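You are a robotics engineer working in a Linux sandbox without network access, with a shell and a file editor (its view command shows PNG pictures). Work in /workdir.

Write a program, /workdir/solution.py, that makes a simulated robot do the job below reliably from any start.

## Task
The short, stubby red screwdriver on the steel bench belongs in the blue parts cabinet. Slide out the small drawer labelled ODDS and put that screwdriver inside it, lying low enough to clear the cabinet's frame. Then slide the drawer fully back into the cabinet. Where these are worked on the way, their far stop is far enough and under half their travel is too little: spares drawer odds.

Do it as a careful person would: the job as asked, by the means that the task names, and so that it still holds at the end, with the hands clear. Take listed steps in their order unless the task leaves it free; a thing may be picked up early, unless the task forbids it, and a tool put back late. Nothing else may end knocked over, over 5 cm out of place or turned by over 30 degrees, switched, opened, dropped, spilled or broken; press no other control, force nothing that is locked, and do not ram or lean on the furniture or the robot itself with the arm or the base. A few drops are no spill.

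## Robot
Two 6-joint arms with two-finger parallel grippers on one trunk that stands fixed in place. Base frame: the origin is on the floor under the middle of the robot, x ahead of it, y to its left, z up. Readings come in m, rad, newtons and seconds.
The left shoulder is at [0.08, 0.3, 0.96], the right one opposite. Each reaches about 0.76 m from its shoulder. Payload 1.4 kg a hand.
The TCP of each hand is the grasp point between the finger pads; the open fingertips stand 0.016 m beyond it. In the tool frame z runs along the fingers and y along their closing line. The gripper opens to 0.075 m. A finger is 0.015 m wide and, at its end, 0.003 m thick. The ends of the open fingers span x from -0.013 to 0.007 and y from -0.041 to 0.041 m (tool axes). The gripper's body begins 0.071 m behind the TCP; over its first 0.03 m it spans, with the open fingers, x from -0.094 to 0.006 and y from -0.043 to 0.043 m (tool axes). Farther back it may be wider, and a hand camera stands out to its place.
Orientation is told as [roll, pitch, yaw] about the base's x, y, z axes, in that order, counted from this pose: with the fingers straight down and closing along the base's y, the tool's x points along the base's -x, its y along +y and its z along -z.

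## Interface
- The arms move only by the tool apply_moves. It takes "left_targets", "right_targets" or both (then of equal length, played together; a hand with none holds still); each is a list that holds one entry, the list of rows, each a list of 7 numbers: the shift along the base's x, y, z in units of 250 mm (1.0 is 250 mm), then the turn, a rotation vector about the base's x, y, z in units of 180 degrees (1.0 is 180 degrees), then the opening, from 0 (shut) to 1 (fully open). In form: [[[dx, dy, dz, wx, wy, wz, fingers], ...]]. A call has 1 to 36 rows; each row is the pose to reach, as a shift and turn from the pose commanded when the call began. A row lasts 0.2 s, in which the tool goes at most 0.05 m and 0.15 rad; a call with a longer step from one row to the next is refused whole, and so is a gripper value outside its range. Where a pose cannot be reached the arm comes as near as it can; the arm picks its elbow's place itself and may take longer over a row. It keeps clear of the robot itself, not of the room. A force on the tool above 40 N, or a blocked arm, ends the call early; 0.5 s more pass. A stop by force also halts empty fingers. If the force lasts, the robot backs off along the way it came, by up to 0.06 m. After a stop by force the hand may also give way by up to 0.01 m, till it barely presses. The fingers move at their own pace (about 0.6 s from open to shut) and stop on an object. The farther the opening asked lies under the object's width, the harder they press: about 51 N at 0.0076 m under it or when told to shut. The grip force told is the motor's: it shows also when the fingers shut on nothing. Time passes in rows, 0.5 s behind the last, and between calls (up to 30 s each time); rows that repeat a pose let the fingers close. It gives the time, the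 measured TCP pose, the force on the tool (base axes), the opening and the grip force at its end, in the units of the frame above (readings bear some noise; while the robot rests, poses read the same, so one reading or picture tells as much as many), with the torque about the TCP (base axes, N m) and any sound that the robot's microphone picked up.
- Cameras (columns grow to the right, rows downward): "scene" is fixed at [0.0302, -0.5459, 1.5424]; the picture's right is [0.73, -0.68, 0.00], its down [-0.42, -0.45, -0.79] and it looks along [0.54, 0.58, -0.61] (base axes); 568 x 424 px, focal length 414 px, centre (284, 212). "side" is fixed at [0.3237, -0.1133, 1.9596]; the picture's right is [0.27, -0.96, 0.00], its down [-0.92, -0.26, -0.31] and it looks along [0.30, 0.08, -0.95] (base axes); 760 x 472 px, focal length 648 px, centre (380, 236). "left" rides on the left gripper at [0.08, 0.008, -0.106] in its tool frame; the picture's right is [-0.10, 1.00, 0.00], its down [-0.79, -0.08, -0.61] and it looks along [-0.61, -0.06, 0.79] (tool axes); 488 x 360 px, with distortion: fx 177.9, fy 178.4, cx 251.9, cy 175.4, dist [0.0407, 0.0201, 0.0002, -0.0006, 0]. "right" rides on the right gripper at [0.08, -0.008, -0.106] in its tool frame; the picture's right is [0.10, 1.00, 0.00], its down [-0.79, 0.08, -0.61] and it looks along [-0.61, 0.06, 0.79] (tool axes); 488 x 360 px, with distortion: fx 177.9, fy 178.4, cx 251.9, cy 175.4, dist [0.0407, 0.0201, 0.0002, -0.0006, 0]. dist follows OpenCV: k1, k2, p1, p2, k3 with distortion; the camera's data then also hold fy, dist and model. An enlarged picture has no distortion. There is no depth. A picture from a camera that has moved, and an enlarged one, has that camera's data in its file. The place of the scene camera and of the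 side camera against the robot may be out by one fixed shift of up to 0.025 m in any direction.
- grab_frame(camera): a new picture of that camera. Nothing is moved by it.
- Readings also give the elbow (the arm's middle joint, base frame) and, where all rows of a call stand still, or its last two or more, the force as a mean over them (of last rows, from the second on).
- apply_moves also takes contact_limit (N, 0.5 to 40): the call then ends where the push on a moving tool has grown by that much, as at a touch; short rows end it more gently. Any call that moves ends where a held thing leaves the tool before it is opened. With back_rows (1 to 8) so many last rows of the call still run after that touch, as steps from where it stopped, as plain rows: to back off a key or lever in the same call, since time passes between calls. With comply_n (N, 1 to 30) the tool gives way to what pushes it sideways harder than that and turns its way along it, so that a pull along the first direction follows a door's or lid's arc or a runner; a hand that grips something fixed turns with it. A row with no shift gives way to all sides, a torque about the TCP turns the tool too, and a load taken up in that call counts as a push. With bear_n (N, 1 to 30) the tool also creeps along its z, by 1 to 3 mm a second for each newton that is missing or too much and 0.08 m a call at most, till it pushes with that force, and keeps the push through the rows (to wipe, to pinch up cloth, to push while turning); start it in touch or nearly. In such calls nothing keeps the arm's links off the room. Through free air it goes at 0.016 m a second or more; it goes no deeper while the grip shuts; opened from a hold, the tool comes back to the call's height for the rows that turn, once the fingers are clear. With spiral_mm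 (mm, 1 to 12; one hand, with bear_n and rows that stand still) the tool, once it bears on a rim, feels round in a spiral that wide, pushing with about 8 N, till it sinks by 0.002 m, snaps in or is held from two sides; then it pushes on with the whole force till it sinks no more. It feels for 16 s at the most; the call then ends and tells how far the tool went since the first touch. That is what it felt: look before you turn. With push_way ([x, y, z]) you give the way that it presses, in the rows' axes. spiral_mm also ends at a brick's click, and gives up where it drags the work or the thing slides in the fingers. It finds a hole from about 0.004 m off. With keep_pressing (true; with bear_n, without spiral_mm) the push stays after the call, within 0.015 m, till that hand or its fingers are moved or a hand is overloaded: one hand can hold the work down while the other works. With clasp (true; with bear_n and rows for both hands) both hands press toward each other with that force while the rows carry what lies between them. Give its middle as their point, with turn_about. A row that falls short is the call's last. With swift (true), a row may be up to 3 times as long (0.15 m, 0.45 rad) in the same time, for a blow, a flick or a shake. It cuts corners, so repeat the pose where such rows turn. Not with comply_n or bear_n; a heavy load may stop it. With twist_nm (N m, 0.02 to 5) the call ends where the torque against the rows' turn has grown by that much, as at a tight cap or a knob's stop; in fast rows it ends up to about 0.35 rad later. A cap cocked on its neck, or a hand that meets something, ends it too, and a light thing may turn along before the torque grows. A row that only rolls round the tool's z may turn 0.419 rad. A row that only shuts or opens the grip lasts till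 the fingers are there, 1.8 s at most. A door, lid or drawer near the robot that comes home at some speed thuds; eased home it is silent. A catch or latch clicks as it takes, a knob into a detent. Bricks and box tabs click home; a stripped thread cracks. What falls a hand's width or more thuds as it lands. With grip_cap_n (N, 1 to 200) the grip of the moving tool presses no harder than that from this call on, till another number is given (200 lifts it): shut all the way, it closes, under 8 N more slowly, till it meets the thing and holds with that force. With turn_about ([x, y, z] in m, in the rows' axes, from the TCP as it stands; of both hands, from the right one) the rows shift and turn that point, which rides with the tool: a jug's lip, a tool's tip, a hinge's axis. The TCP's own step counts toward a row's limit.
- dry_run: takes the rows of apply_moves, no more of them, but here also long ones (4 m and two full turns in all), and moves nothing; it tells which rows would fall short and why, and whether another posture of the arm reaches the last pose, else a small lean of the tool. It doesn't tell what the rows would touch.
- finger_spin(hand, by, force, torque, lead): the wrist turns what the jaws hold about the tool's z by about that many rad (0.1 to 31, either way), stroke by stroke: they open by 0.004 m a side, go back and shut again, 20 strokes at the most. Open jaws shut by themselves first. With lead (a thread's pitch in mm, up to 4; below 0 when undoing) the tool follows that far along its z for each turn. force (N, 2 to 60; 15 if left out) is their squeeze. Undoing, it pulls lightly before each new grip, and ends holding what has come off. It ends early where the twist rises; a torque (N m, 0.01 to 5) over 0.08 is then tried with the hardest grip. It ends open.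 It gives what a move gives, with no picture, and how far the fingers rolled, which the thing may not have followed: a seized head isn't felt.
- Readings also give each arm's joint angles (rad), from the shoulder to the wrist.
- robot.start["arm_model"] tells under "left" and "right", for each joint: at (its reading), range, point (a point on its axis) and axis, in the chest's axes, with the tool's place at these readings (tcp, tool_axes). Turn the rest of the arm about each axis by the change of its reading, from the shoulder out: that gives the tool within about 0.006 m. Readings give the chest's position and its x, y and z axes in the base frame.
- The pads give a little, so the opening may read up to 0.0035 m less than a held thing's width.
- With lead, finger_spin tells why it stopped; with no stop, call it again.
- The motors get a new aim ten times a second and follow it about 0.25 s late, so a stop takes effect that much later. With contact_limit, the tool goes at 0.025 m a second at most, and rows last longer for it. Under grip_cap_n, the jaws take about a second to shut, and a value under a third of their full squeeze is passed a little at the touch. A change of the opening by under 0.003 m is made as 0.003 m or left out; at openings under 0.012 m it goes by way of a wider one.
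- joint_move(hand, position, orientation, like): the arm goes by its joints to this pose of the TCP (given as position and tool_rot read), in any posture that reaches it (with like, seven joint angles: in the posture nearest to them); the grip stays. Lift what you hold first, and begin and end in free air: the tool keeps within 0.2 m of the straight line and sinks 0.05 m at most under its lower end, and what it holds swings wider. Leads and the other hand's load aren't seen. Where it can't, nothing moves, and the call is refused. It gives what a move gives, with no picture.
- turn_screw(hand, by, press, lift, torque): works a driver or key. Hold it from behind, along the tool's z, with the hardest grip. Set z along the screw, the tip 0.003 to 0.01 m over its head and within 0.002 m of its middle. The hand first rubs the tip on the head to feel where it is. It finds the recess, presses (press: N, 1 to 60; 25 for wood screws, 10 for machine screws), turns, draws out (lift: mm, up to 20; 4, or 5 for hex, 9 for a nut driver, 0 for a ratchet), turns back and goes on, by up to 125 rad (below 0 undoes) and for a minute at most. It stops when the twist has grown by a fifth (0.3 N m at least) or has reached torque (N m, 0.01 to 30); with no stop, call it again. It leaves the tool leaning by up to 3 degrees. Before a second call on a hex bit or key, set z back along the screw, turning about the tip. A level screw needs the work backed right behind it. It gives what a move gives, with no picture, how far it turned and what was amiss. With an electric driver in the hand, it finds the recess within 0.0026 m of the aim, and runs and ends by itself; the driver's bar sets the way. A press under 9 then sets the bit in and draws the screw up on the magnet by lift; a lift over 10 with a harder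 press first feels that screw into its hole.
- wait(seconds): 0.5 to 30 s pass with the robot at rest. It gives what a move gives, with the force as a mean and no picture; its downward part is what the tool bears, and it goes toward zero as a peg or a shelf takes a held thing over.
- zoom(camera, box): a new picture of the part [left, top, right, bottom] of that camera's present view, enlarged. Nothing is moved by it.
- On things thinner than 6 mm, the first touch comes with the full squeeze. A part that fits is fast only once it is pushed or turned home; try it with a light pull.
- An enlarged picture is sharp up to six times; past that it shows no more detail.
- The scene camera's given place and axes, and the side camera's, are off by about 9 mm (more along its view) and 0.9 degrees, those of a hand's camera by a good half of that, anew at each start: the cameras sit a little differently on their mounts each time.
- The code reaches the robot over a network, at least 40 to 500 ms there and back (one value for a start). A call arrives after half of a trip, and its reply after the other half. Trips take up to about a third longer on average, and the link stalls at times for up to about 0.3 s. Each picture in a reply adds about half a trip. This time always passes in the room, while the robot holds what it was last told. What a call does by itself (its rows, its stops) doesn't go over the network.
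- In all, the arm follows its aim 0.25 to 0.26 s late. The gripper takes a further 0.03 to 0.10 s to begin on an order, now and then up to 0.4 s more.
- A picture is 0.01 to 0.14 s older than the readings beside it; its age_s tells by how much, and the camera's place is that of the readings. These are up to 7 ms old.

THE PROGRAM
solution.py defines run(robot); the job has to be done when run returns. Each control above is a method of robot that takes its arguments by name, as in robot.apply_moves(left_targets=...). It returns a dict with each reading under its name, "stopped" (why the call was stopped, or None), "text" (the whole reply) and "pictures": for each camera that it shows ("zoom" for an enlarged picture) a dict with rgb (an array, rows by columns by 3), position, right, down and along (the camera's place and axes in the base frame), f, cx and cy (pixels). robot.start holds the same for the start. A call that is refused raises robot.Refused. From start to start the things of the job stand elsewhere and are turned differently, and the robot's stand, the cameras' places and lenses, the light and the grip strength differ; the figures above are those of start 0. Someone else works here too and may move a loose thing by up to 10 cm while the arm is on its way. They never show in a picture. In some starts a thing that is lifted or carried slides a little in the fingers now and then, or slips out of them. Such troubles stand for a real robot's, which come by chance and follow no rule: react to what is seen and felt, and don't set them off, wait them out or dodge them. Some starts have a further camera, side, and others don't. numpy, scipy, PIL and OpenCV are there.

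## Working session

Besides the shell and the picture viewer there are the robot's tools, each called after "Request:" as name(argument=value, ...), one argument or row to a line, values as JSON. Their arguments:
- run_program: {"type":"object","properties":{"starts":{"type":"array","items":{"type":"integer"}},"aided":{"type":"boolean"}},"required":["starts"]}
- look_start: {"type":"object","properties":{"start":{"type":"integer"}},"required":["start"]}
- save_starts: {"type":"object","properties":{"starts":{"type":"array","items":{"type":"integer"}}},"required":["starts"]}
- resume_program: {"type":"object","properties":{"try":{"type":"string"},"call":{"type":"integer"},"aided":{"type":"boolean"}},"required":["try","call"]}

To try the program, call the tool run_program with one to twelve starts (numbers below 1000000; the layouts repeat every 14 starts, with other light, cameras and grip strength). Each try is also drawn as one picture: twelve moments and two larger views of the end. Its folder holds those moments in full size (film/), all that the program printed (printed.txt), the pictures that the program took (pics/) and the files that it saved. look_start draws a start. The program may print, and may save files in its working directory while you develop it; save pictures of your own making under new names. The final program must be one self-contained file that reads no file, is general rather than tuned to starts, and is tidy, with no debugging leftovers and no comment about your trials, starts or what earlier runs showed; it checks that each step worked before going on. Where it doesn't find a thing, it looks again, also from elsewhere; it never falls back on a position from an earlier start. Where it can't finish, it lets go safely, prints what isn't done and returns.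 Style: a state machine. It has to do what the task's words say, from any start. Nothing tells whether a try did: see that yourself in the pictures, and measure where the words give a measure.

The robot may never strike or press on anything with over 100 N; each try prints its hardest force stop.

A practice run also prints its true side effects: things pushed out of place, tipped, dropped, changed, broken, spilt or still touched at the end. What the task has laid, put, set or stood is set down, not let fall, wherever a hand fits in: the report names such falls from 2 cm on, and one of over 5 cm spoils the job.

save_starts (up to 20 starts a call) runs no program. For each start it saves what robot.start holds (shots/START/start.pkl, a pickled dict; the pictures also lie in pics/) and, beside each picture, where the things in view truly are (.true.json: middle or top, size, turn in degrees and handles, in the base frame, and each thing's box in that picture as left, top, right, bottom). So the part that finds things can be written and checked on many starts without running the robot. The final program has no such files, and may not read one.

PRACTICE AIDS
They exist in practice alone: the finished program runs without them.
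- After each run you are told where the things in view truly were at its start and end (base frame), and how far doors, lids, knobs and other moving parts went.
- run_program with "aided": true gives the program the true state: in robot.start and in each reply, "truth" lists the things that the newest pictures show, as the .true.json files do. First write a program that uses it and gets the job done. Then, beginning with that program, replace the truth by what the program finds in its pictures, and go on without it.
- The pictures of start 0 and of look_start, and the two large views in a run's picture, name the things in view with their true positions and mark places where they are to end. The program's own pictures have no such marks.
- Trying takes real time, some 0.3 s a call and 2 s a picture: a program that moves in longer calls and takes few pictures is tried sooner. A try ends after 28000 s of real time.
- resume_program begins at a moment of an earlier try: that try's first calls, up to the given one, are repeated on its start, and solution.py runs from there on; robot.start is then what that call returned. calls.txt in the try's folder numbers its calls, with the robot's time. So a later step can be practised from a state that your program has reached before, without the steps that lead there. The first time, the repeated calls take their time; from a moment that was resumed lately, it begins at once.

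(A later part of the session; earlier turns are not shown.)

```bash
cd /workdir && cat src/p1.py src/p2.py
```

```text
"""Put the stubby red screwdriver into the drawer labelled ODDS, then shut the drawer.

The arms' readings are too coarse for this, so the hand cameras do the measuring: the fingertips
tell where a camera sits on its hand, and the drawer labels tell where it is in the room.

The drawer is near the end of the arms' reach, so the hand comes in almost level. To be set down
rather than dropped, the screwdriver is carried by its shaft with the handle hanging lower. If
its shaft cannot be taken so, it is first turned on the bench by its handle.

Poses are 4x4 matrices. Unless said otherwise they are in the cabinet's frame: the origin is the
middle of the ODDS label with the drawer shut, x points into the cabinet, y left and z up.
"""
import itertools

import cv2
import numpy as np
from numpy.linalg import inv, norm
from scipy import ndimage
from scipy.optimize import least_squares, minimize
from scipy.spatial import cKDTree
from scipy.spatial.transform import Rotation


class Trouble(Exception):
    """A step did not work out; the message says which."""


# ------------------------------------------------------------------------------------ geometry

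X, Y, Z = np.eye(3)
DOWN = np.diag([-1.0, 1.0, -1.0])


def rot(vector):
    return Rotation.from_rotvec(vector).as_matrix()


def rotvec(matrix):
    return Rotation.from_matrix(matrix).as_rotvec()


def about(axis, degrees):
    return rot(np.multiply.outer(np.radians(degrees), axis))


def unit(vector):
    return vector / norm(vector, axis=-1, keepdims=True)


def pose(rotation=np.eye(3), position=(0, 0, 0)):
    shape = np.broadcast_shapes(np.shape(rotation)[:-2], np.shape(position)[:-1])
    result = np.zeros(shape + (4, 4))
    result[..., :3, :3], result[..., :3, 3], result[..., 3, 3] = rotation, position, 1
    return result


def move(frame, points):
    return np.asarray(points) @ np.swapaxes(frame[..., :3, :3], -1, -2) + frame[..., None, :3, 3]


def shifted(frame, shift):
    return pose(frame[..., :3, :3], frame[..., :3, 3] + shift)


def nudge(frame, change):
    """The frame turned about its own origin by change[:3] and shifted by change[3:6]."""
    return pose(rot(change[:3]) @ frame[:3, :3], frame[:3, 3] + change[3:6])


def offset(start, end):
    """The change that nudges start into end."""
    return np.r_[rotvec(end[:3, :3] @ start[:3, :3].T), end[:3, 3] - start[:3, 3]]


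def aim(yaw, tilt, roll=0):
    """Tool axes with the fingers tilted from straight down toward yaw (all in degrees)."""
    return about(Z, yaw) @ about(-Y, tilt) @ DOWN @ about(Z, roll)


def heading(vector):
    return np.degrees(np.arctan2(vector[..., 1], vector[..., 0]))


def grid(*axes):
    """All combinations of the axes' values, one a row."""
    return np.stack(np.meshgrid(*axes, indexing='ij'), -1).reshape(-1, len(axes))


def corners(low, high):
    return grid(*zip(low, high))


# ---------------------------------------------------------------------- the arms and the hands

SHOULDER = np.array([0.06, 0.3, 0.96])
UPPER_ARM, FOREARM, WRIST, HAND_LENGTH, HAND_OFFSET, AXIS_GAP = 0.264, 0.2523, 0.0743, 0.1656, 0.045, 0.02
JOINT_LOW = np.array([-1.7, -1.5, 0.0, -1.536, -1.536, -2.06])
JOINT_HIGH = np.array([1.7, 2.05, 2.8, 1.297 + 0.239, 1.536, 2.06])
ELBOW_CRANK = 0.239
WIDEST = 0.075

# A finger in the tool's frame: at each z its thickness and the x of its sloping back.
FINGER_Z = np.array([-0.071, -0.053, -0.043, -0.035, -0.03, -0.02, -0.01, 0.0, 0.008, 0.016])
FINGER_THICKNESS = np.array([23, 23, 19.5, 17, 15.2, 11.1, 7.1, 5.2, 3.8, 2.4]) / 1000
FINGER_BACK = np.array([-94, -94, -94, -65, -50, -34.4, -27.9, -21.5, -15.6, -8.2]) / 1000
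FINGER_FRONT = 0.006
PALM = ((-0.094, -0.052, -0.1), (0.008, 0.052, -0.058))


def joints_for(tool, side):
    """Joint angles for tool poses in the base frame, and the reach (m) that is left over."""
    across, along = tool[..., :3, 0], tool[..., :3, 2]
    wrist = tool[..., :3, 3] - HAND_LENGTH * along - HAND_OFFSET * across - SHOULDER * [1, side, 1]
    out = unit(wrist * [1, 1, 0])
    normal = np.cross(Z, out)
    swivel = np.sum(along * normal, -1)
    link = unit(along - normal * swivel[..., None])
    pivot = wrist - WRIST * link
    radius, height = np.sum(pivot * out, -1) - AXIS_GAP, pivot[..., 2]
    span = np.hypot(radius, height)
    bend = np.arccos(np.clip((span**2 - UPPER_ARM**2 - FOREARM**2) / (2 * UPPER_ARM * FOREARM), -1, 1))
    lift = np.arctan2(radius, height) - np.arctan2(FOREARM * np.sin(bend), UPPER_ARM + FOREARM * np.cos(bend))
    pitch = np.arctan2(np.sum(link * out, -1), link[..., 2]) % (2 * np.pi)
    unrolled = np.cross(normal, link)
    roll = np.arctan2(np.sum(np.cross(unrolled, across) * along, -1), np.sum(unrolled * across, -1))
    angles = [np.radians(heading(out)), lift, bend, pitch - lift - bend - ELBOW_CRANK,
              np.arcsin(swivel.clip(-1, 1)), roll]
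    return np.stack(angles, -1), UPPER_ARM + FOREARM - span


def tool_for(joints, side):
    """The tool's pose in the base frame at these joint angles."""
    turn, lift, bend, flex, swivel, roll = joints
    pitch = lift + bend + ELBOW_CRANK + flex
    links = ((UPPER_ARM, lift), (FOREARM, lift + bend), (WRIST, pitch))
    wrist = AXIS_GAP * X + sum(size * (np.sin(angle) * X + np.cos(angle) * Z) for size, angle in links)
    axes = rot(turn * Z) @ rot(pitch * Y) @ rot(-swivel * X) @ rot(roll * Z)
    return pose(axes, SHOULDER * [1, side, 1] + rot(turn * Z) @ wrist + axes @ [HAND_OFFSET, 0, HAND_LENGTH])


def finger_slices(width, side, heights=FINGER_Z):
    """The four corners of one finger's cross-section at each of the heights."""
    thickness = np.interp(heights, FINGER_Z, FINGER_THICKNESS)
    back = np.interp(heights, FINGER_Z, FINGER_BACK)
    return np.array([corners((x, side * width / 2, z), (FINGER_FRONT, side * (width / 2 + t), z))[::2]
                     for x, t, z in zip(back, thickness, heights)])


def hand_solids(width):
    """The hand as convex pieces, each given by its corners in the tool's frame."""
    fingers = [finger_slices(width, side) for side in (1, -1)]
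    return [corners(*PALM)] + [np.vstack(pair) for finger in fingers for pair in zip(finger, finger[1:])]


# ------------------------------------------------------------------------------------ pictures

class View:
    """One picture with its camera's data. Hidden parts of `grey` are NaN."""

    def __init__(self, picture):
        self.rgb = picture['rgb'].astype(np.float32)
        self.grey = cv2.cvtColor(self.rgb, cv2.COLOR_RGB2GRAY)
        axes = np.column_stack([picture['right'], picture['down'], picture['along']])
        self.told_pose = pose(rot(rotvec(axes)), picture['position'])
        self.focal = np.array([picture['f'], picture.get('fy', picture['f'])])
        self.centre = np.array([picture['cx'], picture['cy']]) - 0.5
        self.radial = picture.get('dist', (0, 0))[:2]
        self.size = np.array(self.grey.shape[::-1])

    def pixels(self, points, camera):
        local = (np.asarray(points) - camera[:3, 3]) @ camera[:3, :3]
        depth = local[..., 2:]
        flat = np.where(depth > 1e-3, local[..., :2] / np.maximum(depth, 1e-3), 5.0).clip(-5, 5)
        square = np.sum(flat**2, -1, keepdims=True)
        return flat * (1 + square * (self.radial[0] + square * self.radial[1])) * self.focal + self.centre

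    def sample(self, image, points, camera):
        """The image's values where the points show; NaN outside the picture."""
        where = self.pixels(points, camera).astype(np.float32)
        values = cv2.remap(image, where.reshape(len(where), -1, 2), None, cv2.INTER_LINEAR,
                           borderValue=(np.nan,) * 3)
        return values.reshape(where.shape[:-1] + image.shape[2:])

    def covered(self, solids, camera, margin=0.025):
        """The pixels on convex solids or within an angle of margin from them."""
        mask = np.zeros(self.grey.shape, np.uint8)
        for solid in solids:
            ahead = solid[(solid - camera[:3, 3]) @ camera[:3, 2] > 0.005]
            if len(ahead) > 2:
                outline = cv2.convexHull(self.pixels(ahead, camera).clip(-5000, 5000).astype(np.int32))
                cv2.fillConvexPoly(mask, outline, 1)
        rim = int(self.focal[0] * margin) * 2 + 1
        return cv2.dilate(mask, np.ones((rim, rim), np.uint8)) > 0


def lookup(image, pixels):
    return ndimage.map_coordinates(image, [pixels[..., 1], pixels[..., 0]], order=1, cval=np.nan)


def finger_edges(width):
    """Points on the fingers' outlines as their own camera sees them, with steps out of and along them."""
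    points, outward, along = [], [], []
    heights = np.linspace(-0.02, 0.014, 12)
    for side in (1, -1):
        slices = finger_slices(width, side, heights)
        for edge, way in ((slices[:, 3], side * Y), (slices[:, 0], -side * Y)):
            points += list(edge)
            outward += [way] * len(edge)
            along += list(unit(np.gradient(edge, axis=0)))
        points += [[FINGER_FRONT, side * (width / 2 + 0.0015), FINGER_Z[-1]]] * 2
        outward += [Z] * 2
        along += [Y] * 2
    return np.array(points), np.array(outward), np.array(along)


def fit_mount(views, widths, told):
    """The camera's pose in the tool's frame, from two pictures that differ only in the opening."""
    logs = [np.log(cv2.GaussianBlur(view.grey, (0, 0), 1.0) + 8) for view in views]
    shifts = grid(*[np.arange(-0.021, 0.0211, 0.0015)] * 3)
    score = -np.sum(shifts**2, 1) / 0.05**2
    outlines = []
    for view, width, darkening in zip(views, widths, (logs[1] - logs[0], logs[0] - logs[1])):
        points, outward, along = finger_edges(width)
        here = view.pixels(points, told)
        normals = unit((view.pixels(points + along * 1e-4, told) - here)[:, ::-1] * [1, -1])
        normals *= np.sign(np.sum(normals * (view.pixels(points + outward * 1e-4, told) - here), 1))[:, None]
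        outlines.append((view, points, normals))
        finger = cv2.GaussianBlur(np.clip(darkening / 0.4, 0, 1), (0, 0), 2.0)
        tried = view.pixels(points - shifts[:, None], told)
        score += np.nan_to_num(lookup(finger, tried - 4 * normals) - lookup(finger, tried + 4 * normals)).mean(1)
    change = np.r_[0, 0, 0, shifts[score.argmax()]]
    for span in (6, 4, 3):
        steps, matches = np.arange(-span - 3, span + 3.1, 0.25), []
        for view, points, normals in outlines:
            lines = view.pixels(points, nudge(told, change))[:, None] + normals[:, None] * steps[:, None]
            rise = np.nan_to_num(ndimage.gaussian_filter1d(lookup(view.grey, lines), 3, order=1))[:, 12:-12]
            best = rise.argmax(1)
            good = (rise.max(1) > 1) & (best > 0) & (best < rise.shape[1] - 1)
            matches.append((view, points[good], normals[good], lines[good, best[good] + 12]))

        def misfit(trial):
            gaps = [np.sum((view.pixels(points, nudge(told, trial)) - seen) * normals, 1)
                    for view, points, normals, seen in matches]
            return np.r_[np.concatenate(gaps) / 0.5, np.tile(trial / np.repeat([0.015, 0.03], 3), 4)]

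        fit = least_squares(misfit, change, loss='soft_l1', x_scale=0.001)
        change = fit.x
    share = np.sum(np.abs(fit.fun[:-24]) < 2.5) / sum(len(points) for _, points, _ in outlines)
    note('mount', np.degrees(change[:3]), change[3:] * 1000, share, score.max())  #DBG
    return nudge(told, change) if share > 0.45 and score.max() > 0.5 else None


# --------------------------------------------------------------------------------- the cabinet

PITCH = np.array([0.1055, 0.075])         # from drawer to drawer, along y and z
HALF_FRONT, RIM, UNDERSIDE = 0.049, 0.020, -0.040
HALF_LABEL = np.array([0.0352, 0.010])
WALL, FLOOR, SHELF = 0.003, -0.037, 0.031
TAB_LENGTH, HALF_TAB, TAB_HEIGHT = 0.025, 0.020, -0.0245
TRAVEL = 0.125
PLINTH = 0.048                            # from the bench to the lowest labels
READABLE = 0.62                           # least likeness at which a label counts as read

# Places on a front's border and on its label's border: y, z and the outward direction.
FRONT_BORDER = np.array([(y, z, 0, np.sign(z)) for z in (RIM, UNDERSIDE) for y in (-0.04, -0.028, 0.028, 0.04)]
                        + [(s * HALF_FRONT, z, s, 0) for s in (1, -1) for z in (0.012, -0.018, -0.03)])
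LABEL_BORDER = np.array([(y, s * HALF_LABEL[1], 0, s) for s in (1, -1) for y in np.linspace(-0.029, 0.029, 5)]
                        + [(s * HALF_LABEL[0], z, s, 0) for s in (1, -1) for z in (-0.004, 0, 0.004)])


def on_face(yz):
    return np.insert(yz, 0, 0, axis=-1)


def face_patch(half_width, half_height, step):
    """Points on the cabinet's face, laid out like an upright picture."""
    columns, rows = round(half_width / step), round(half_height / step)
    y, z = np.meshgrid(np.arange(columns, -columns - 1, -1) * step, np.arange(rows, -rows - 1, -1) * step)
    return np.stack([0 * y, y, z], -1)


def reproject(points, old_camera, new_camera):
    """Where the rays to these points meet the face if the camera is really at new_camera."""
    rays = (points - old_camera[:3, 3]) @ old_camera[:3, :3] @ new_camera[:3, :3].T
    return new_camera[:3, 3] - rays * new_camera[0, 3] / rays[:, :1]


def find_fronts(view, camera):
    """The label centres of all that looks like a drawer front in the plane x = 0, with scores."""
    step = 0.002
    cell = face_patch(0.056, 0.046, step)
    y, z = np.abs(cell[..., 1]), cell[..., 2]
    template = np.where((y < HALF_FRONT) & (z < RIM) & (z > UNDERSIDE), 0.85, 0.15)
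    template[(y < HALF_LABEL[0]) & (np.abs(z) < HALF_LABEL[1])] = 1
    template[(y < 0.026) & (np.abs(z) < 0.006)] = 0.68
    rows = z[:, 0] < SHELF
    template = cv2.GaussianBlur(template.astype(np.float32), (0, 0), 0.8)[rows]
    plane = face_patch(0.7, 0.4, step) + camera[:3, 3] * [0, 1, 1]
    image = view.sample(view.grey, plane, camera)
    score = cv2.matchTemplate(cv2.GaussianBlur(np.nan_to_num(image), (0, 0), 0.8), template, cv2.TM_CCOEFF_NORMED)
    hidden = cv2.matchTemplate(np.isnan(image).astype(np.float32), np.ones_like(template), cv2.TM_CCORR)
    score[hidden > 0.03 * template.size] = 0
    peaks = np.nonzero((score == ndimage.maximum_filter(score, (51, 75))) & (score > 0.72))
    return plane[peaks] - cell[rows][0, 0], score[peaks]


def find_lattice(view, camera):
    """Finds the rows of drawers in a picture whose camera pose is given in the base frame.

    Returns the camera's pose in a frame centred on one of the labels, or None.
    """
    trials = [shifted(camera, -(camera[0, 3] + distance) * X) for distance in 0.2 * 1.07**np.arange(19)]
    found = [find_fronts(view, trial) for trial in trials]
    best = np.argmax([np.sum(scores - 0.7) for _, scores in found])
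    points = found[best][0]
    if len(points) < 5:
        return None
    anchor = points[norm(points - np.median(points, 0), axis=1).argmin()]
    camera, points, change = shifted(trials[best], -anchor), points - anchor, np.zeros(6)

    def places(trial):
        return reproject(points, camera, nudge(camera, trial))[:, 1:]

    for radius, slack in ((0.15, 0.025), (0.25, 0.02), (0.4, 0.015), (1, 0.015), (1, 0.008)):
        cells = np.round(places(change) / PITCH) * PITCH
        use = (norm(points, axis=1) < radius) & (norm(places(change) - cells, axis=1) < slack)
        change = least_squares(lambda trial: np.r_[(places(trial) - cells)[use].ravel() / 0.002, trial / 0.1],
                               change, loss='soft_l1').x
    return nudge(camera, change) if use.sum() >= 5 else None


def seen_cells(view, camera):
    """Column and row numbers of the drawer fronts that the picture shows."""
    places = find_fronts(view, camera)[0][:, 1:]
    cells = np.round(places / PITCH)
    return cells[np.abs(places - cells * PITCH).max(1) < 0.006]


def border_points(view, camera, centres, border, span, contrast):
    """Searches across expected light-to-dark borders: where expected, their normals, where seen."""
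    expected = (centres[:, None] + on_face(border[:, :2])).reshape(-1, 3)
    normals = np.tile(on_face(border[:, 2:]), (len(centres), 1))
    step = max(0.00025, span / 25)
    steps = np.arange(-12 - round(span / step), 13 + round(span / step)) * step
    strips = (expected[:, None, None] + normals[:, None, None] * steps[:, None, None]
              + np.cross(X, normals)[:, None, None] * np.linspace(-0.0055, 0.0055, 9)[:, None])
    profile = np.log(np.sort(view.sample(view.grey, strips, camera), 2)[..., 5:].mean(2) + 5)
    fall = -ndimage.gaussian_filter1d(profile, 2.5, order=1)[:, 12:-12]
    drop = profile[:, 5:-19] - profile[:, 19:-5]
    peak = (fall > np.roll(fall, 1, 1)) & (fall >= np.roll(fall, -1, 1))
    peak &= (drop > contrast[0]) & (drop < contrast[1])
    peak[:, [0, -1]] = False
    seen = expected + normals * steps[12 + np.where(peak, fall, 0).argmax(1), None]
    return [values[peak.any(1)] for values in (expected, normals, seen)]


def fit_camera(view, guess, centres):
    """The camera's pose from the borders of fronts and labels, with its covariance; or None."""
    change, camera = np.zeros(8), guess
    for border, span, contrast, noise in ((FRONT_BORDER, 0.022, (0.35, 9), 0.004),
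                                          (FRONT_BORDER, 0.012, (0.35, 9), 0.003),
                                          (LABEL_BORDER, 0.006, (0.05, 0.5), 0.0012),
                                          (LABEL_BORDER, 0.003, (0.05, 0.5), 0.0006),
                                          (LABEL_BORDER, 0.002, (0.05, 0.5), 0.0004)):
        expected, normals, seen = border_points(view, camera, centres, border, span, contrast)
        if len(expected) < 20:
            return None

        def misfit(trial):
            gaps = np.sum((reproject(seen, camera, nudge(guess, trial)) - expected) * normals, 1)
            gaps -= np.abs(normals[:, 1:]) @ trial[6:]      # blur widens what is light
            return np.r_[gaps / noise, np.tile(trial / np.repeat([0.03, 0.008, noise], [3, 3, 2]) / 3, 9)]

        fit = least_squares(misfit, np.r_[change[:6], 0, 0], loss='cauchy', x_scale=0.001)
        change, camera = fit.x, nudge(guess, fit.x)
    share = np.mean(np.abs(fit.fun[:len(expected)]) < 2)
    note('  fit', len(expected), share, np.degrees(change[:3]), change[3:6] * 1000)  #DBG
    if share < 0.65:
        return None
    return camera, inv(fit.jac.T @ fit.jac)[:6, :6]


def odds_likeness(view, camera, centre):
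    """How well the worst of a label's four letters matches O, D, D, S (1 is perfect)."""
    step = 0.0005
    image = view.sample(view.grey, face_patch(0.033, 0.011, step) + centre, camera)
    if np.isnan(image).any():
        return -1.0
    turn = np.linspace(-np.pi / 2, 1.5 * np.pi, 25)
    ring = np.c_[6.1 * np.cos(turn), 6.2 * np.sin(turn)]
    letter_d = np.vstack([ring[:13], [(-4, 6.2), (-4, -6.2), (0, -6.2)]])
    half_s = np.array([(4.7, -3.3), (3.3, -5.6), (0, -6.3), (-3.1, -5.6), (-4.4, -3.2), (-3.1, -1.0)])
    strokes = [ring + (-20.8, 0), letter_d + (-7, 0), letter_d + (6.7, 0), np.vstack([half_s, -half_s[::-1]]) + (20.7, 0)]
    ink = np.zeros((180, 610), np.uint8)
    cv2.polylines(ink, [np.int32(stroke * 10 + (305, 90)) for stroke in strokes], False, 255, 14)
    ink = cv2.GaussianBlur(cv2.resize(ink, (122, 36), interpolation=cv2.INTER_AREA).astype(np.float32), (0, 0), 1.3)
    spare = image.shape[1] - ink.shape[1]
    letters = [cv2.matchTemplate(-image[:, start:end + spare], ink[:, start:end], cv2.TM_CCOEFF_NORMED)
               for start, end in ((0, 35), (35, 62), (62, 90), (90, 122))]
    return float(np.min(letters, 0).max())


def drawer_opening(view, camera):
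    """How far out the picture shows the ODDS label, or None if it does not show it."""
    trials = np.arange(-0.005, TRAVEL + 0.015, 0.003)
    likeness = [odds_likeness(view, camera, -out * X) for out in trials]
    if max(likeness) < READABLE:
        return None
    out = trials[np.argmax(likeness)]
    for span in (0.005, 0.002):
        expected, normals, seen = border_points(view, camera, -out * X[None], LABEL_BORDER, span, (0.05, 0.5))
        if len(expected) < 6:
            return None
        rays = seen - camera[:3, 3]

        def misfit(trial):
            hits = camera[:3, 3] - rays * (camera[0, 3] + trial[0]) / rays[:, :1]
            return np.sum((hits - expected) * normals, 1) / 0.0004

        out = least_squares(misfit, [out], loss='soft_l1', x_scale=0.001).x[0]
    return out
```

```bash
cd /workdir && cat src/p3.py src/p4.py
```

```text
# ----------------------------------------------------------------------------- the screwdriver
# Its frame: the origin is on the axis at the butt, x points to the tip and z up.

LENGTH, BALANCE, AXIS_HEIGHT = 0.095, 0.03, 0.0155
HANDLE_WIDTH, SHAFT_WIDTH = 0.033, 0.005
DIP = 7.0                                 # degrees by which its tip sinks as it rests on the handle's taper
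# From butt to tip: distance and half width (mm), squareness, then redness and darkness up to the next.
PROFILE = np.array([(0, 7.5, 0.5, 1, 0.35), (2.2, 11.6, 0.4, 1, 0.35), (8.5, 16.1, 0.85, 0, 1),
                    (16, 16.3, 1.2, 0, 1), (27.5, 16.1, 0.9, 0, 1), (39, 13.2, 0.5, 1, 0.45),
                    (42.5, 12, 0.2, 1, 0.45), (49, 13.6, 0.2, 1, 0.45), (51, 10.6, 0.2, 1, 0.45),
                    (53.5, 2.3, 0, 0, -0.3), (79.5, 2.3, 0, 0, 1), (91, 2, 0, 0, 1), (95, 0.7, 0, 0, 1)])


def screwdriver_rings():
    turn = np.arange(16) * np.pi / 8
    distance, half_width, squareness = PROFILE.T[:3, :, None]
    radius = half_width * (1 + 0.14 * squareness * np.sin(2 * turn)**2)
    return np.stack([distance + 0 * turn, radius * np.cos(turn),
                     radius * np.sin(turn) * (1 - 0.07 * squareness)], -1) / 1000


RINGS = screwdriver_rings()


def lying(balance, yaw, dip=DIP):
    """The pose of a screwdriver at rest, from its point of balance and its angles."""
    return pose(about(Z, yaw) @ about(Y, dip), balance) @ pose(position=-BALANCE * X)


def balance_point(place):
    return place[..., :3, 3] + BALANCE * place[..., :3, 0]


def redness(rgb):
    red, green, blue = np.moveaxis(rgb, -1, 0)
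    return np.clip((red - green - 1.5 * np.maximum(green - blue, 0)) / (red + green + 15), 0, 0.45)


class CloseUp:
    """The part of a picture around a point, to be compared with drawings of the screwdriver.

    Only fine detail is compared, which leaves out shadows and the blurred mirror image in the bench.
    """

    def __init__(self, view, camera, centre, step, half):
        along = unit(centre - camera[:3, 3])
        right = unit(np.cross(camera[:3, 1], along))
        self.camera = pose(np.column_stack([right, np.cross(along, right), along]), camera[:3, 3])
        self.focal, self.half = norm(centre - camera[:3, 3]) / step, half
        rows, columns = np.mgrid[-half:half + 1, -half:half + 1]
        self.rays = np.stack([columns, rows, np.full_like(rows, 1) * self.focal], -1) @ self.camera[:3, :3].T
        points = camera[:3, 3] + self.rays * step
        rgb = view.sample(view.rgb, points, camera)
        self.open = np.isfinite(view.sample(view.grey, points, camera))
        self.layers = np.nan_to_num(np.stack([redness(rgb), -np.log(rgb[..., 1] + 10)], -1))

    def detail(self, layers, blur):
        weight = self.open[..., None].astype(np.float32).repeat(2, -1)
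        fine, coarse = [cv2.GaussianBlur(layers * weight, (0, 0), sigma)
                        / (cv2.GaussianBlur(weight, (0, 0), sigma) + 1e-3) for sigma in (blur, 2.5 * blur)]
        return (fine - coarse) * weight

    def drawing(self, place):
        rings = move(inv(self.camera) @ place, RINGS)
        pixels = np.int32((rings[..., :2] / rings[..., 2:].clip(0.01) * self.focal + self.half) * 16)
        image = np.zeros(self.layers.shape, np.float32)
        for k in np.argsort(-norm((rings[1:] + rings[:-1]).mean(1), axis=1)):
            cv2.fillConvexPoly(image, cv2.convexHull(pixels[k:k + 2].reshape(-1, 2)), PROFILE[k, 3:].tolist(), shift=4)
        return image

    def search(self, places):
        """Tries poses about the centre at all shifts: the index and ray of the best three unlike ones."""
        seen, rim = self.detail(self.layers, 2.0), self.half // 3
        results = []
        for place in places:
            drawn = cv2.GaussianBlur(self.drawing(place), (0, 0), 2.0)
            drawn = (drawn - cv2.GaussianBlur(drawn, (0, 0), 4.6))[rim:-rim, rim:-rim]
            results.append(sum(cv2.matchTemplate(seen[..., k], drawn[..., k], cv2.TM_CCORR)
                               / (norm(drawn[..., k]) * norm(seen[..., k]) + 1e-6) for k in (0, 1)))
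        scores = np.max(results, (1, 2))
        peaks = np.flatnonzero(scores == ndimage.maximum_filter1d(scores, 7, mode='wrap'))
        rays = self.rays[self.half - rim:self.half + rim + 1, self.half - rim:self.half + rim + 1].reshape(-1, 3)
        return [(index, rays[results[index].argmax()]) for index in peaks[np.argsort(-scores[peaks])][:3]]

    def refine(self, place_for, steps, blurs=(3.0, 1.2)):
        """Fits place_for(values), from zero on: gives the pose and its match (1 is perfect)."""
        values = np.zeros(len(steps))
        for blur in blurs:
            near = cv2.dilate(self.drawing(place_for(values * steps))[..., 1], np.ones((25, 25))) > 0
            seen = self.detail(self.layers, blur)[near]
            seen /= norm(seen, axis=0) + 1e-6

            def misfit(trial):
                drawn = self.detail(self.drawing(place_for(trial * steps)), blur)
                return -np.mean(np.sum(seen * drawn[near], 0) / (norm(drawn, axis=(0, 1)) + 1e-6))

            simplex = values + np.vstack([np.zeros(len(steps)), np.eye(len(steps)) * blur / 3])
            fit = minimize(misfit, values, method='Nelder-Mead',
                           options={'initial_simplex': simplex, 'xatol': 0.04, 'fatol': 1e-3, 'maxfev': 200})
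            values = fit.x
        return place_for(values * steps), -fit.fun


def at_height(camera, rays, height):
    return camera[:3, 3] + rays * (height - camera[2, 3]) / rays[..., 2:]


def red_spots(view, camera, height):
    """Where the picture's reddest spots would lie at this height, the strongest first."""
    red = redness(cv2.GaussianBlur(view.rgb, (0, 0), 0.8))
    labels, count = ndimage.label((red > 0.25) & np.isfinite(view.grey))
    spots = []
    for index in np.argsort(-ndimage.sum(red, labels, np.arange(1, count + 1)))[:6] + 1:
        flat = (np.argwhere(labels == index).mean(0)[::-1] - view.centre) / view.focal
        ray = camera[:3, :3] @ np.r_[flat, 1]
        if ray[2] < -0.1 and np.sum(labels == index) > 5:
            spots.append(at_height(camera, ray, height))
    return spots


def fit_lying(view, camera, spot):
    """The screwdriver at rest near spot, whose z is that of its balance: its pose and the match."""
    yaws = np.arange(0, 360, 10)
    wide, fits = CloseUp(view, camera, spot, 0.001, 105), []
    for index, ray in wide.search(lying(spot, yaws)):
        balance, yaw = at_height(camera, ray, spot[2]), yaws[index]
        close = CloseUp(view, camera, move(lying(balance, yaw), [0.04 * X])[0], 0.0007, 90)
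        fits.append(close.refine(
            lambda change: lying(balance + [*change[:2], 0], yaw + change[2], np.clip(DIP - change[3], -1, DIP + 1)),
            np.array([0.003, 0.003, 6, 4])))
    return max(fits, key=lambda fit: fit[1])


def find_clutter(view, camera, bench):
    """Points on the bench, in front of the cabinet, where the picture shows the outline of something."""
    x, y = np.meshgrid(np.arange(-0.45, -0.05, 0.003), np.arange(-0.7, 0.7, 0.003))
    points = np.stack([x, y, 0 * x + bench + 0.01], -1)
    image = np.log(view.rgb + 15)
    detail = np.abs(cv2.GaussianBlur(image, (0, 0), 1.0) - cv2.GaussianBlur(image, (0, 0), 2.5)).max(-1)
    detail[np.isnan(view.grey)] = 0
    marked = ndimage.binary_opening(view.sample(detail, points, camera) > 0.045, np.ones((2, 2)))
    return points[ndimage.binary_closing(marked, iterations=3)]


# -------------------------------------------------------------------------------- what is where

CLUTTER_HEIGHT = 0.035


def box_distance(points, low, high):
    excess = np.maximum(np.subtract(low, points), points - high)
    return norm(np.maximum(excess, 0), axis=-1) + np.minimum(excess.max(-1), 0)


def hand_points(width):
    """Points that outline the hand, with its wrist and camera, in the tool's frame."""
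    heights = np.r_[np.arange(0.016, -0.045, -0.005), -0.053, -0.071]
    slices = np.vstack([finger_slices(width, side, heights) for side in (1, -1)])
    fingers = np.vstack([slices.reshape(-1, 3), (slices[:, :2] + slices[:, 2:]).reshape(-1, 3) / 2])
    body = grid((-0.094, -0.045, 0.008), (-0.052, 0, 0.052), (-0.06, -0.1, -0.14))
    wrist = grid((-0.085, -0.005), (-0.04, 0.04), (-0.18, -0.24))
    camera = grid((0.04, 0.07, 0.104), (-0.026, 0.026), (-0.104, -0.138))
    return np.vstack([fingers, body, wrist, camera])


class Room:
    """What is known of the cabinet and the bench."""

    def __init__(self):
        self.cells = np.zeros((0, 2))       # column and row of each drawer, counted from ODDS
        self.opening = 0.0                  # how far the ODDS drawer is out
        self.clutter = np.zeros((0, 3))

    @property
    def bench(self):
        return self.cells[:, 1].min() * PITCH[1] - PLINTH

    def labels(self):
        """The centres of the labels that stay in the cabinet's face."""
        return on_face(self.cells[self.cells.any(1)] * PITCH)

    def drawer_block(self):
        return (-self.opening - TAB_LENGTH, -HALF_FRONT, UNDERSIDE), (0, HALF_FRONT, RIM)

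    def drawer_walls(self):
        """The open drawer's front, sides and tab as boxes."""
        front = -self.opening
        return [((front, -HALF_FRONT, UNDERSIDE), (front + WALL, HALF_FRONT, RIM)),
                ((front, -HALF_FRONT, UNDERSIDE), (0, WALL - HALF_FRONT, RIM)),
                ((front, HALF_FRONT - WALL, UNDERSIDE), (0, HALF_FRONT, RIM)),
                ((front - TAB_LENGTH, -HALF_TAB, TAB_HEIGHT - 0.003), (front, HALF_TAB, TAB_HEIGHT + 0.003))]

    def furniture_gap(self, points, opening=None):
        """The least distance of each set of points from the cabinet and the drawer."""
        low, high = self.drawer_block()
        if opening is not None:
            low = (-opening - TAB_LENGTH,) + low[1:]
        return np.minimum(-TAB_LENGTH - points[..., 0], box_distance(points, low, high)).min(-1)

    def clutter_gap(self, points, limit=0.04):
        """The least distance of each set of points from the other things on the bench, up to limit."""
        gaps = np.full(points.shape[:-1], limit)
        above = np.maximum(points[..., 2] - self.bench - CLUTTER_HEIGHT, 0)
        low = above < limit
        if len(self.clutter) and low.any():
            beside = cKDTree(self.clutter[:, :2]).query(points[low][:, :2], distance_upper_bound=limit)[0]
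            gaps[low] = np.hypot(beside, above[low]).clip(max=limit)
        return gaps.min(-1)

    def note_clutter(self, view, camera, screwdriver):
        """Adds what a picture shows on the bench, apart from the screwdriver."""
        points = find_clutter(view, camera, self.bench)
        if screwdriver is not None:
            solids = [move(screwdriver, RINGS[part].reshape(-1, 3)) for part in (np.s_[:9], np.s_[9:])]
            own = view.covered(solids, camera).astype(np.float32)
            own = cv2.dilate(own, np.ones((5, 5)))
            points = points[~(lookup(own, view.pixels(points, camera)) > 0)]
        self.clutter = np.vstack([self.clutter, points])


# -------------------------------------------------------------------------------------- one arm

TOUCH = 5.0                               # upward force (N) that is more than the joints' friction


class Arm:
    """One arm with its camera.

    `errors` holds what the camera has taught about the arm: six joint offsets, then the base's
    position and yaw in the cabinet's frame. A Kalman filter keeps them up to date. Every move is
    sent as a change from the measured pose, so it also makes up for what the last one fell short.
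    """

    def __init__(self, robot, name, room):
        self.robot, self.name, self.room = robot, name, room
        self.side = 1 if name == 'left' else -1
        self.read(robot.start)
        wide = View(robot.start['pictures'][name])
        self.lens, self.mount = wide, inv(self.read_pose) @ wide.told_pose
        self.errors = np.zeros(10)
        self.doubt = np.diag([0.02] * 3 + [0.035] * 3 + [0.05] * 3 + [0.1])**2
        self.learnt_at = self.joints
        self.opening = WIDEST
        self.load = None                    # the screwdriver's pose in the tool's frame while it is held
        self.held_width = 0.0

    def read(self, reply):
        axes = Rotation.from_euler('xyz', reply[self.name + '_tool_rot']).as_matrix() @ DOWN
        self.read_pose = pose(axes, reply[self.name + '_position'])
        self.joints = joints_for(self.read_pose, self.side)[0]
        self.width = reply[self.name + '_gripper_width']
        self.force = np.array(reply[self.name + '_force'])

    def tool_at(self, joints, errors=None):
        errors = self.errors if errors is None else errors
        return pose(rot(errors[9] * Z), errors[6:9]) @ tool_for(joints + errors[:6], self.side)

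    def joints_at(self, tool):
        """The joint readings that put the tool at these poses, and the room (m) left to move on."""
        joints, reach = joints_for(inv(pose(rot(self.errors[9] * Z), self.errors[6:9])) @ tool, self.side)
        joints = joints - self.errors[:6]
        reach = np.minimum(reach, 0.064 * joints[..., 2].clip(0)**2)
        inside = np.delete(np.minimum(joints - JOINT_LOW, JOINT_HIGH - joints), 2, -1).min(-1)
        return joints, np.minimum(reach, 0.12 * np.minimum(inside, JOINT_HIGH[2] - joints[..., 2]))

    def spare(self, *tools):
        return np.min([self.joints_at(tool)[1] for tool in tools], 0)

    @property
    def pose(self):
        return self.tool_at(self.joints)

    @property
    def camera(self):
        return self.pose @ self.mount

    @property
    def shoulder(self):
        return self.errors[6:9] + rot(self.errors[9] * Z) @ (SHOULDER * [1, self.side, 1])

    def outline(self):
        """Points of the hand and of what it holds, in the tool's frame."""
        points = hand_points(self.width)
        return points if self.load is None else np.vstack([points, move(self.load, RINGS[:, ::4].reshape(-1, 3))])

    # Moving

    def send(self, tools, **options):
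        """Plays poses given as readings. Returns why the robot stopped early, or None."""
        start = self.read_pose
        for first in range(0, len(tools), 36):
            changes = np.array([offset(start, tool) for tool in tools[first:first + 36]])
            rows = np.c_[changes[:, 3:] / 0.25, changes[:, :3] / np.pi, np.full(len(changes), self.opening / WIDEST)]
            reply = self.robot.apply_moves(**{self.name + '_targets': [rows.tolist()]}, **options)
            self.read(reply)
            trace(self, reply, tools[-1])  #DBG
            if self.load is not None and self.width < 0.4 * self.held_width:
                self.load = None
                raise Trouble('the screwdriver slipped out of the jaws')
            if reply['stopped']:
                return reply['stopped']
            start = tools[first:first + 36][-1]
        return None

    def follow(self, path, pace=1.0, **options):
        """Follows densely spaced joint angles, easing in and out."""
        tools = [tool_for(joints, self.side) for joints in path]
        changes = np.array([offset(*pair) for pair in zip(tools, tools[1:])])
        effort = np.maximum(norm(changes[:, :3], axis=1) / 0.13, norm(changes[:, 3:], axis=1) / 0.042)
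        effort = np.r_[0, np.cumsum(effort + 1e-9)] / (pace if self.load is None else 0.6 * pace)
        share = np.linspace(0, 1, int(np.ceil(1.5 * effort[-1])) + 1)[1:]
        marks = np.r_[share**2 * (3 - 2 * share), 1] * effort[-1]
        rows = np.transpose([np.interp(marks, effort, angles) for angles in np.transpose(path)])
        correction = inv(tools[0]) @ self.read_pose
        return self.send([tool_for(joints, self.side) @ correction for joints in rows], **options)

    def swing(self, *stations):
        """Goes by the joints through these joint angles."""
        stations = (self.joints,) + stations
        stopped = self.follow(np.vstack([np.linspace(*pair, 40) for pair in zip(stations, stations[1:])]))
        if stopped:
            raise Trouble(f'the {self.name} arm was stopped: {stopped}')

    def feel(self, target, pace=0.3, **options):
        """Goes straight to target. Returns why it stopped early, or None."""
        start = self.pose
        line = np.array([nudge(start, offset(start, target) * share) for share in np.linspace(0, 1, 20)])
        return self.follow(self.joints_at(line)[0], pace, **options)

    def go(self, target, pace=0.5):
        stopped = self.feel(target, pace)
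        if stopped:
            raise Trouble(f'the {self.name} arm was stopped: {stopped}')

    def settle(self, target, tolerance=0.0015):
        """Goes straight to target in free air and works off what is missing."""
        for _ in range(6):
            miss = offset(self.pose, target)
            if norm(miss[3:]) < tolerance and norm(miss[:3]) < 15 * tolerance:
                break
            self.go(target)

    def lower(self, target, way, distances):
        """Comes down to target from these distances along way, till it is there or touches."""
        for distance in distances + (0,) * 4:
            self.go(shifted(target, distance * way), 0.4)
            note('  lower', distance, offset(target, self.pose)[3:] * 1000, self.force)  #DBG
            if distance == 0 and (self.pose[2, 3] < target[2, 3] + 0.0015 or self.force[2] > TOUCH):
                break

    def travel(self, target):
        """Goes to a distant pose, over the top of whatever is in the way."""
        start, end = self.joints, self.joints_at(target)[0]
        raised = [[joints - [0, lift, 0, 0, 0, 0] for joints in (start, end)] for lift in (0.08, 0.2, 0.35, 0.5)]
        folded = [np.r_[joints[0], 0.1, 1.65, 0.6, 0, joints[5]] for joints in (start, end)]
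        routes = [[]] + [via for pair in raised for via in (pair[:1], pair[1:], pair)]
        routes += [folded, [raised[1][0], *folded, raised[1][1]]]
        outline, best = self.outline(), (-np.inf, None)
        for via in routes:
            stations = [start, *via, end]
            path = np.vstack([np.linspace(*pair, 15) for pair in zip(stations, stations[1:])])
            points = move(np.array([self.tool_at(joints) for joints in path]), outline)
            gaps = np.array([self.room.furniture_gap(points), points[..., 2].min(1) - self.room.bench - 0.015,
                             self.room.clutter_gap(points) + 0.015])
            wanted = np.minimum(gaps[:, [0, -1]].min(1) - 0.005, 0.025)
            lack = min(0, np.min(gaps.min(1) - wanted))
            if lack > best[0]:
                best = lack, stations[1:]
            if lack == 0:
                break
        note('  route', len(best[1]), best[0])  #DBG
        if best[0] < -0.012:
            raise Trouble(f'no clear way for the {self.name} arm')
        self.swing(*best[1])

    def station(self, position, yaw, tilt):
        """The joint angles for a pose in the base frame, told as for the left arm."""
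        return joints_for(pose(aim(yaw * self.side, tilt), np.multiply(position, [1, self.side, 1])), self.side)[0]

    def grip(self, opening):
        self.opening = min(opening, WIDEST)
        self.send([self.read_pose] * 3)

    def hold(self, load):
        self.load, self.held_width = load, self.width

    def release(self, play):
        self.load = None
        self.grip(self.width + play)

    # Looking

    def look(self, box=None):
        """A picture, enlarged if a box is given, with the hand blanked out."""
        if box is None:
            view = View(self.robot.grab_frame(camera=self.name)['pictures'][self.name])
        else:
            view = View(self.robot.zoom(camera=self.name, box=box)['pictures']['zoom'])
        keep(self, view)  #DBG
        return view

    def masked(self, view, solids=()):
        """Blanks out the hand and the solids (given in the cabinet's frame)."""
        view.grey[view.covered(hand_solids(self.width), self.mount) | view.covered(solids, self.camera)] = np.nan
        return view

    def box(self, middle, factor):
        """The part of the picture about a pixel that is enlarged by this factor."""
        half = self.lens.size / (2 * np.clip(factor, 1, 6))
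        middle = np.clip(middle, half, self.lens.size - half)
        return np.r_[middle - half, middle + half].round().astype(int).tolist()

    def look_at(self, point, extent, solids=()):
        """An enlarged picture that spans extent (m) about the point."""
        pixels = self.lens.pixels(point + np.array([0 * X, self.camera[:3, 1] * extent / 2]), self.camera)
        factor = self.lens.size[1] / (2 * abs(pixels[1, 1] - pixels[0, 1]) + 1)
        return self.masked(self.look(self.box(pixels[0], factor)), solids)

    def in_the_way(self):
        """The solids, besides the hand, that hide a part of the cabinet or the bench."""
        solids = [corners(*self.room.drawer_block())] if self.room.opening > 0.01 else []
        if self.load is not None:
            solids.append(move(self.pose @ self.load, RINGS[:10].reshape(-1, 3)))
        return solids

    def look_at_labels(self, labels, factor=2.0):
        """An enlarged picture of as many of the labels as possible, or None if none is in view."""
        hidden = self.lens.covered(hand_solids(self.width), self.mount)
        hidden |= self.lens.covered(self.in_the_way(), self.camera)
        marks = (labels[:, None] + on_face(corners(-HALF_LABEL, HALF_LABEL))).reshape(-1, 3)
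        pixels = self.lens.pixels(marks, self.camera)
        shown = lookup(hidden.astype(np.float32), pixels) == 0
        if shown.sum() < 4:
            return None
        pixels, weights = pixels[shown], 1 / norm(marks[shown] - self.camera[:3, 3], axis=1)
        boxes = np.array([self.box(middle, factor) for middle in grid(*np.linspace((0, 0), self.lens.size, 21).T)])
        inside = ((pixels > boxes[:, None, :2] + 8) & (pixels < boxes[:, None, 2:] - 8)).all(-1)
        return self.masked(self.look(boxes[np.argmax(inside @ weights)].tolist()), self.in_the_way())

    def learn(self, camera, covariance):
        """Takes a measured pose of the camera into the estimate of the arm's errors."""
        drift = 0.001 + 0.004 * min(norm(self.joints - self.learnt_at), 1)
        doubt = self.doubt + np.diag([drift] * 6 + [0] * 4)**2
        noise = 4 * covariance + np.diag([0.001] * 3 + [0.0003] * 3)**2
        before = self.errors
        note('  learn', self.name, np.degrees(offset(self.camera, camera)[:3]), offset(self.pose, camera @ inv(self.mount))[3:] * 1000, np.sqrt(np.diag(covariance))[3:] * 1000)  #DBG
        for _ in range(3):
            slopes = np.transpose([offset(self.camera, self.tool_at(self.joints, self.errors + step) @ self.mount)
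                                   for step in np.eye(10) * 1e-5]) / 1e-5
            gain = doubt @ slopes.T @ inv(slopes @ doubt @ slopes.T + noise)
            self.errors = before + gain @ (offset(self.camera, camera) + slopes @ (self.errors - before))
        self.doubt, self.learnt_at = doubt - gain @ slopes @ doubt, self.joints

    def locate(self):
        """Measures where the hand is from the labels. Returns whether that worked."""
        labels = self.room.labels()
        view = self.look_at_labels(labels, 2.0 if self.camera[0, 3] < -0.2 else 1.4)
        fit = view and fit_camera(view, self.camera, labels)
        if not fit or norm(offset(self.camera, fit[0]) / np.repeat([0.08, 0.03], 3)) > 1:
            return False
        self.learn(*fit)
        return True

    def find_mount(self):
        """Finds where the camera sits on the hand. Returns whether that worked."""
        tips = self.lens.pixels(np.array([0, 0, 0.003]), self.mount)
        views, widths = [], []
        for opening in (0.062, 0.02):
            self.grip(opening)
            views.append(self.look(self.box(tips, 2.7)))
            widths.append(self.width)
        mount = fit_mount(views, widths, self.mount)
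        if mount is not None:
            self.mount = mount
        return mount is not None

    def find_cabinet(self):
        """Finds the cabinet and reads its labels till it has ODDS. Returns whether that worked."""
        self.errors[:] = 0
        wide = self.masked(self.look())
        camera = find_lattice(wide, self.camera)
        if camera is None:
            return False
        base = camera @ inv(self.camera)
        self.errors[9] = np.radians(heading(base[:3, 0]))
        self.errors[6:9] = camera[:3, 3] - self.camera[:3, 3]
        cells = seen_cells(wide, camera)
        if len(cells) < 5:
            return False
        cells = grid(*[np.arange(low, high + 1) for low, high in zip(cells.min(0), cells.max(0))])
        labels = unread = on_face(cells * PITCH)
        doubt = self.doubt
        self.learn(camera, np.diag([0.005] * 3 + [0.003] * 3)**2)
        for _ in range(5):
            view = self.look_at_labels(unread, 2.4)
            if view is None:
                break
            camera, covariance = fit_camera(view, self.camera, labels) or (self.camera, None)
            if covariance is not None:
                self.learn(camera, covariance)
            likeness = np.array([odds_likeness(view, camera, label) for label in unread])
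            note('  read', likeness.max(), (likeness > -1).sum(), len(unread))  #DBG
            if likeness.max() > READABLE:
                origin = unread[likeness.argmax()]
                self.errors[6:9] -= origin
                self.room.cells = np.unique(np.vstack([self.room.cells, cells - np.round(origin[1:] / PITCH)]), axis=0)
                return True
            if likeness.max() == -1 or likeness.min() > -1:
                break
            unread = unread[likeness == -1]
        self.doubt = doubt
        return False
```

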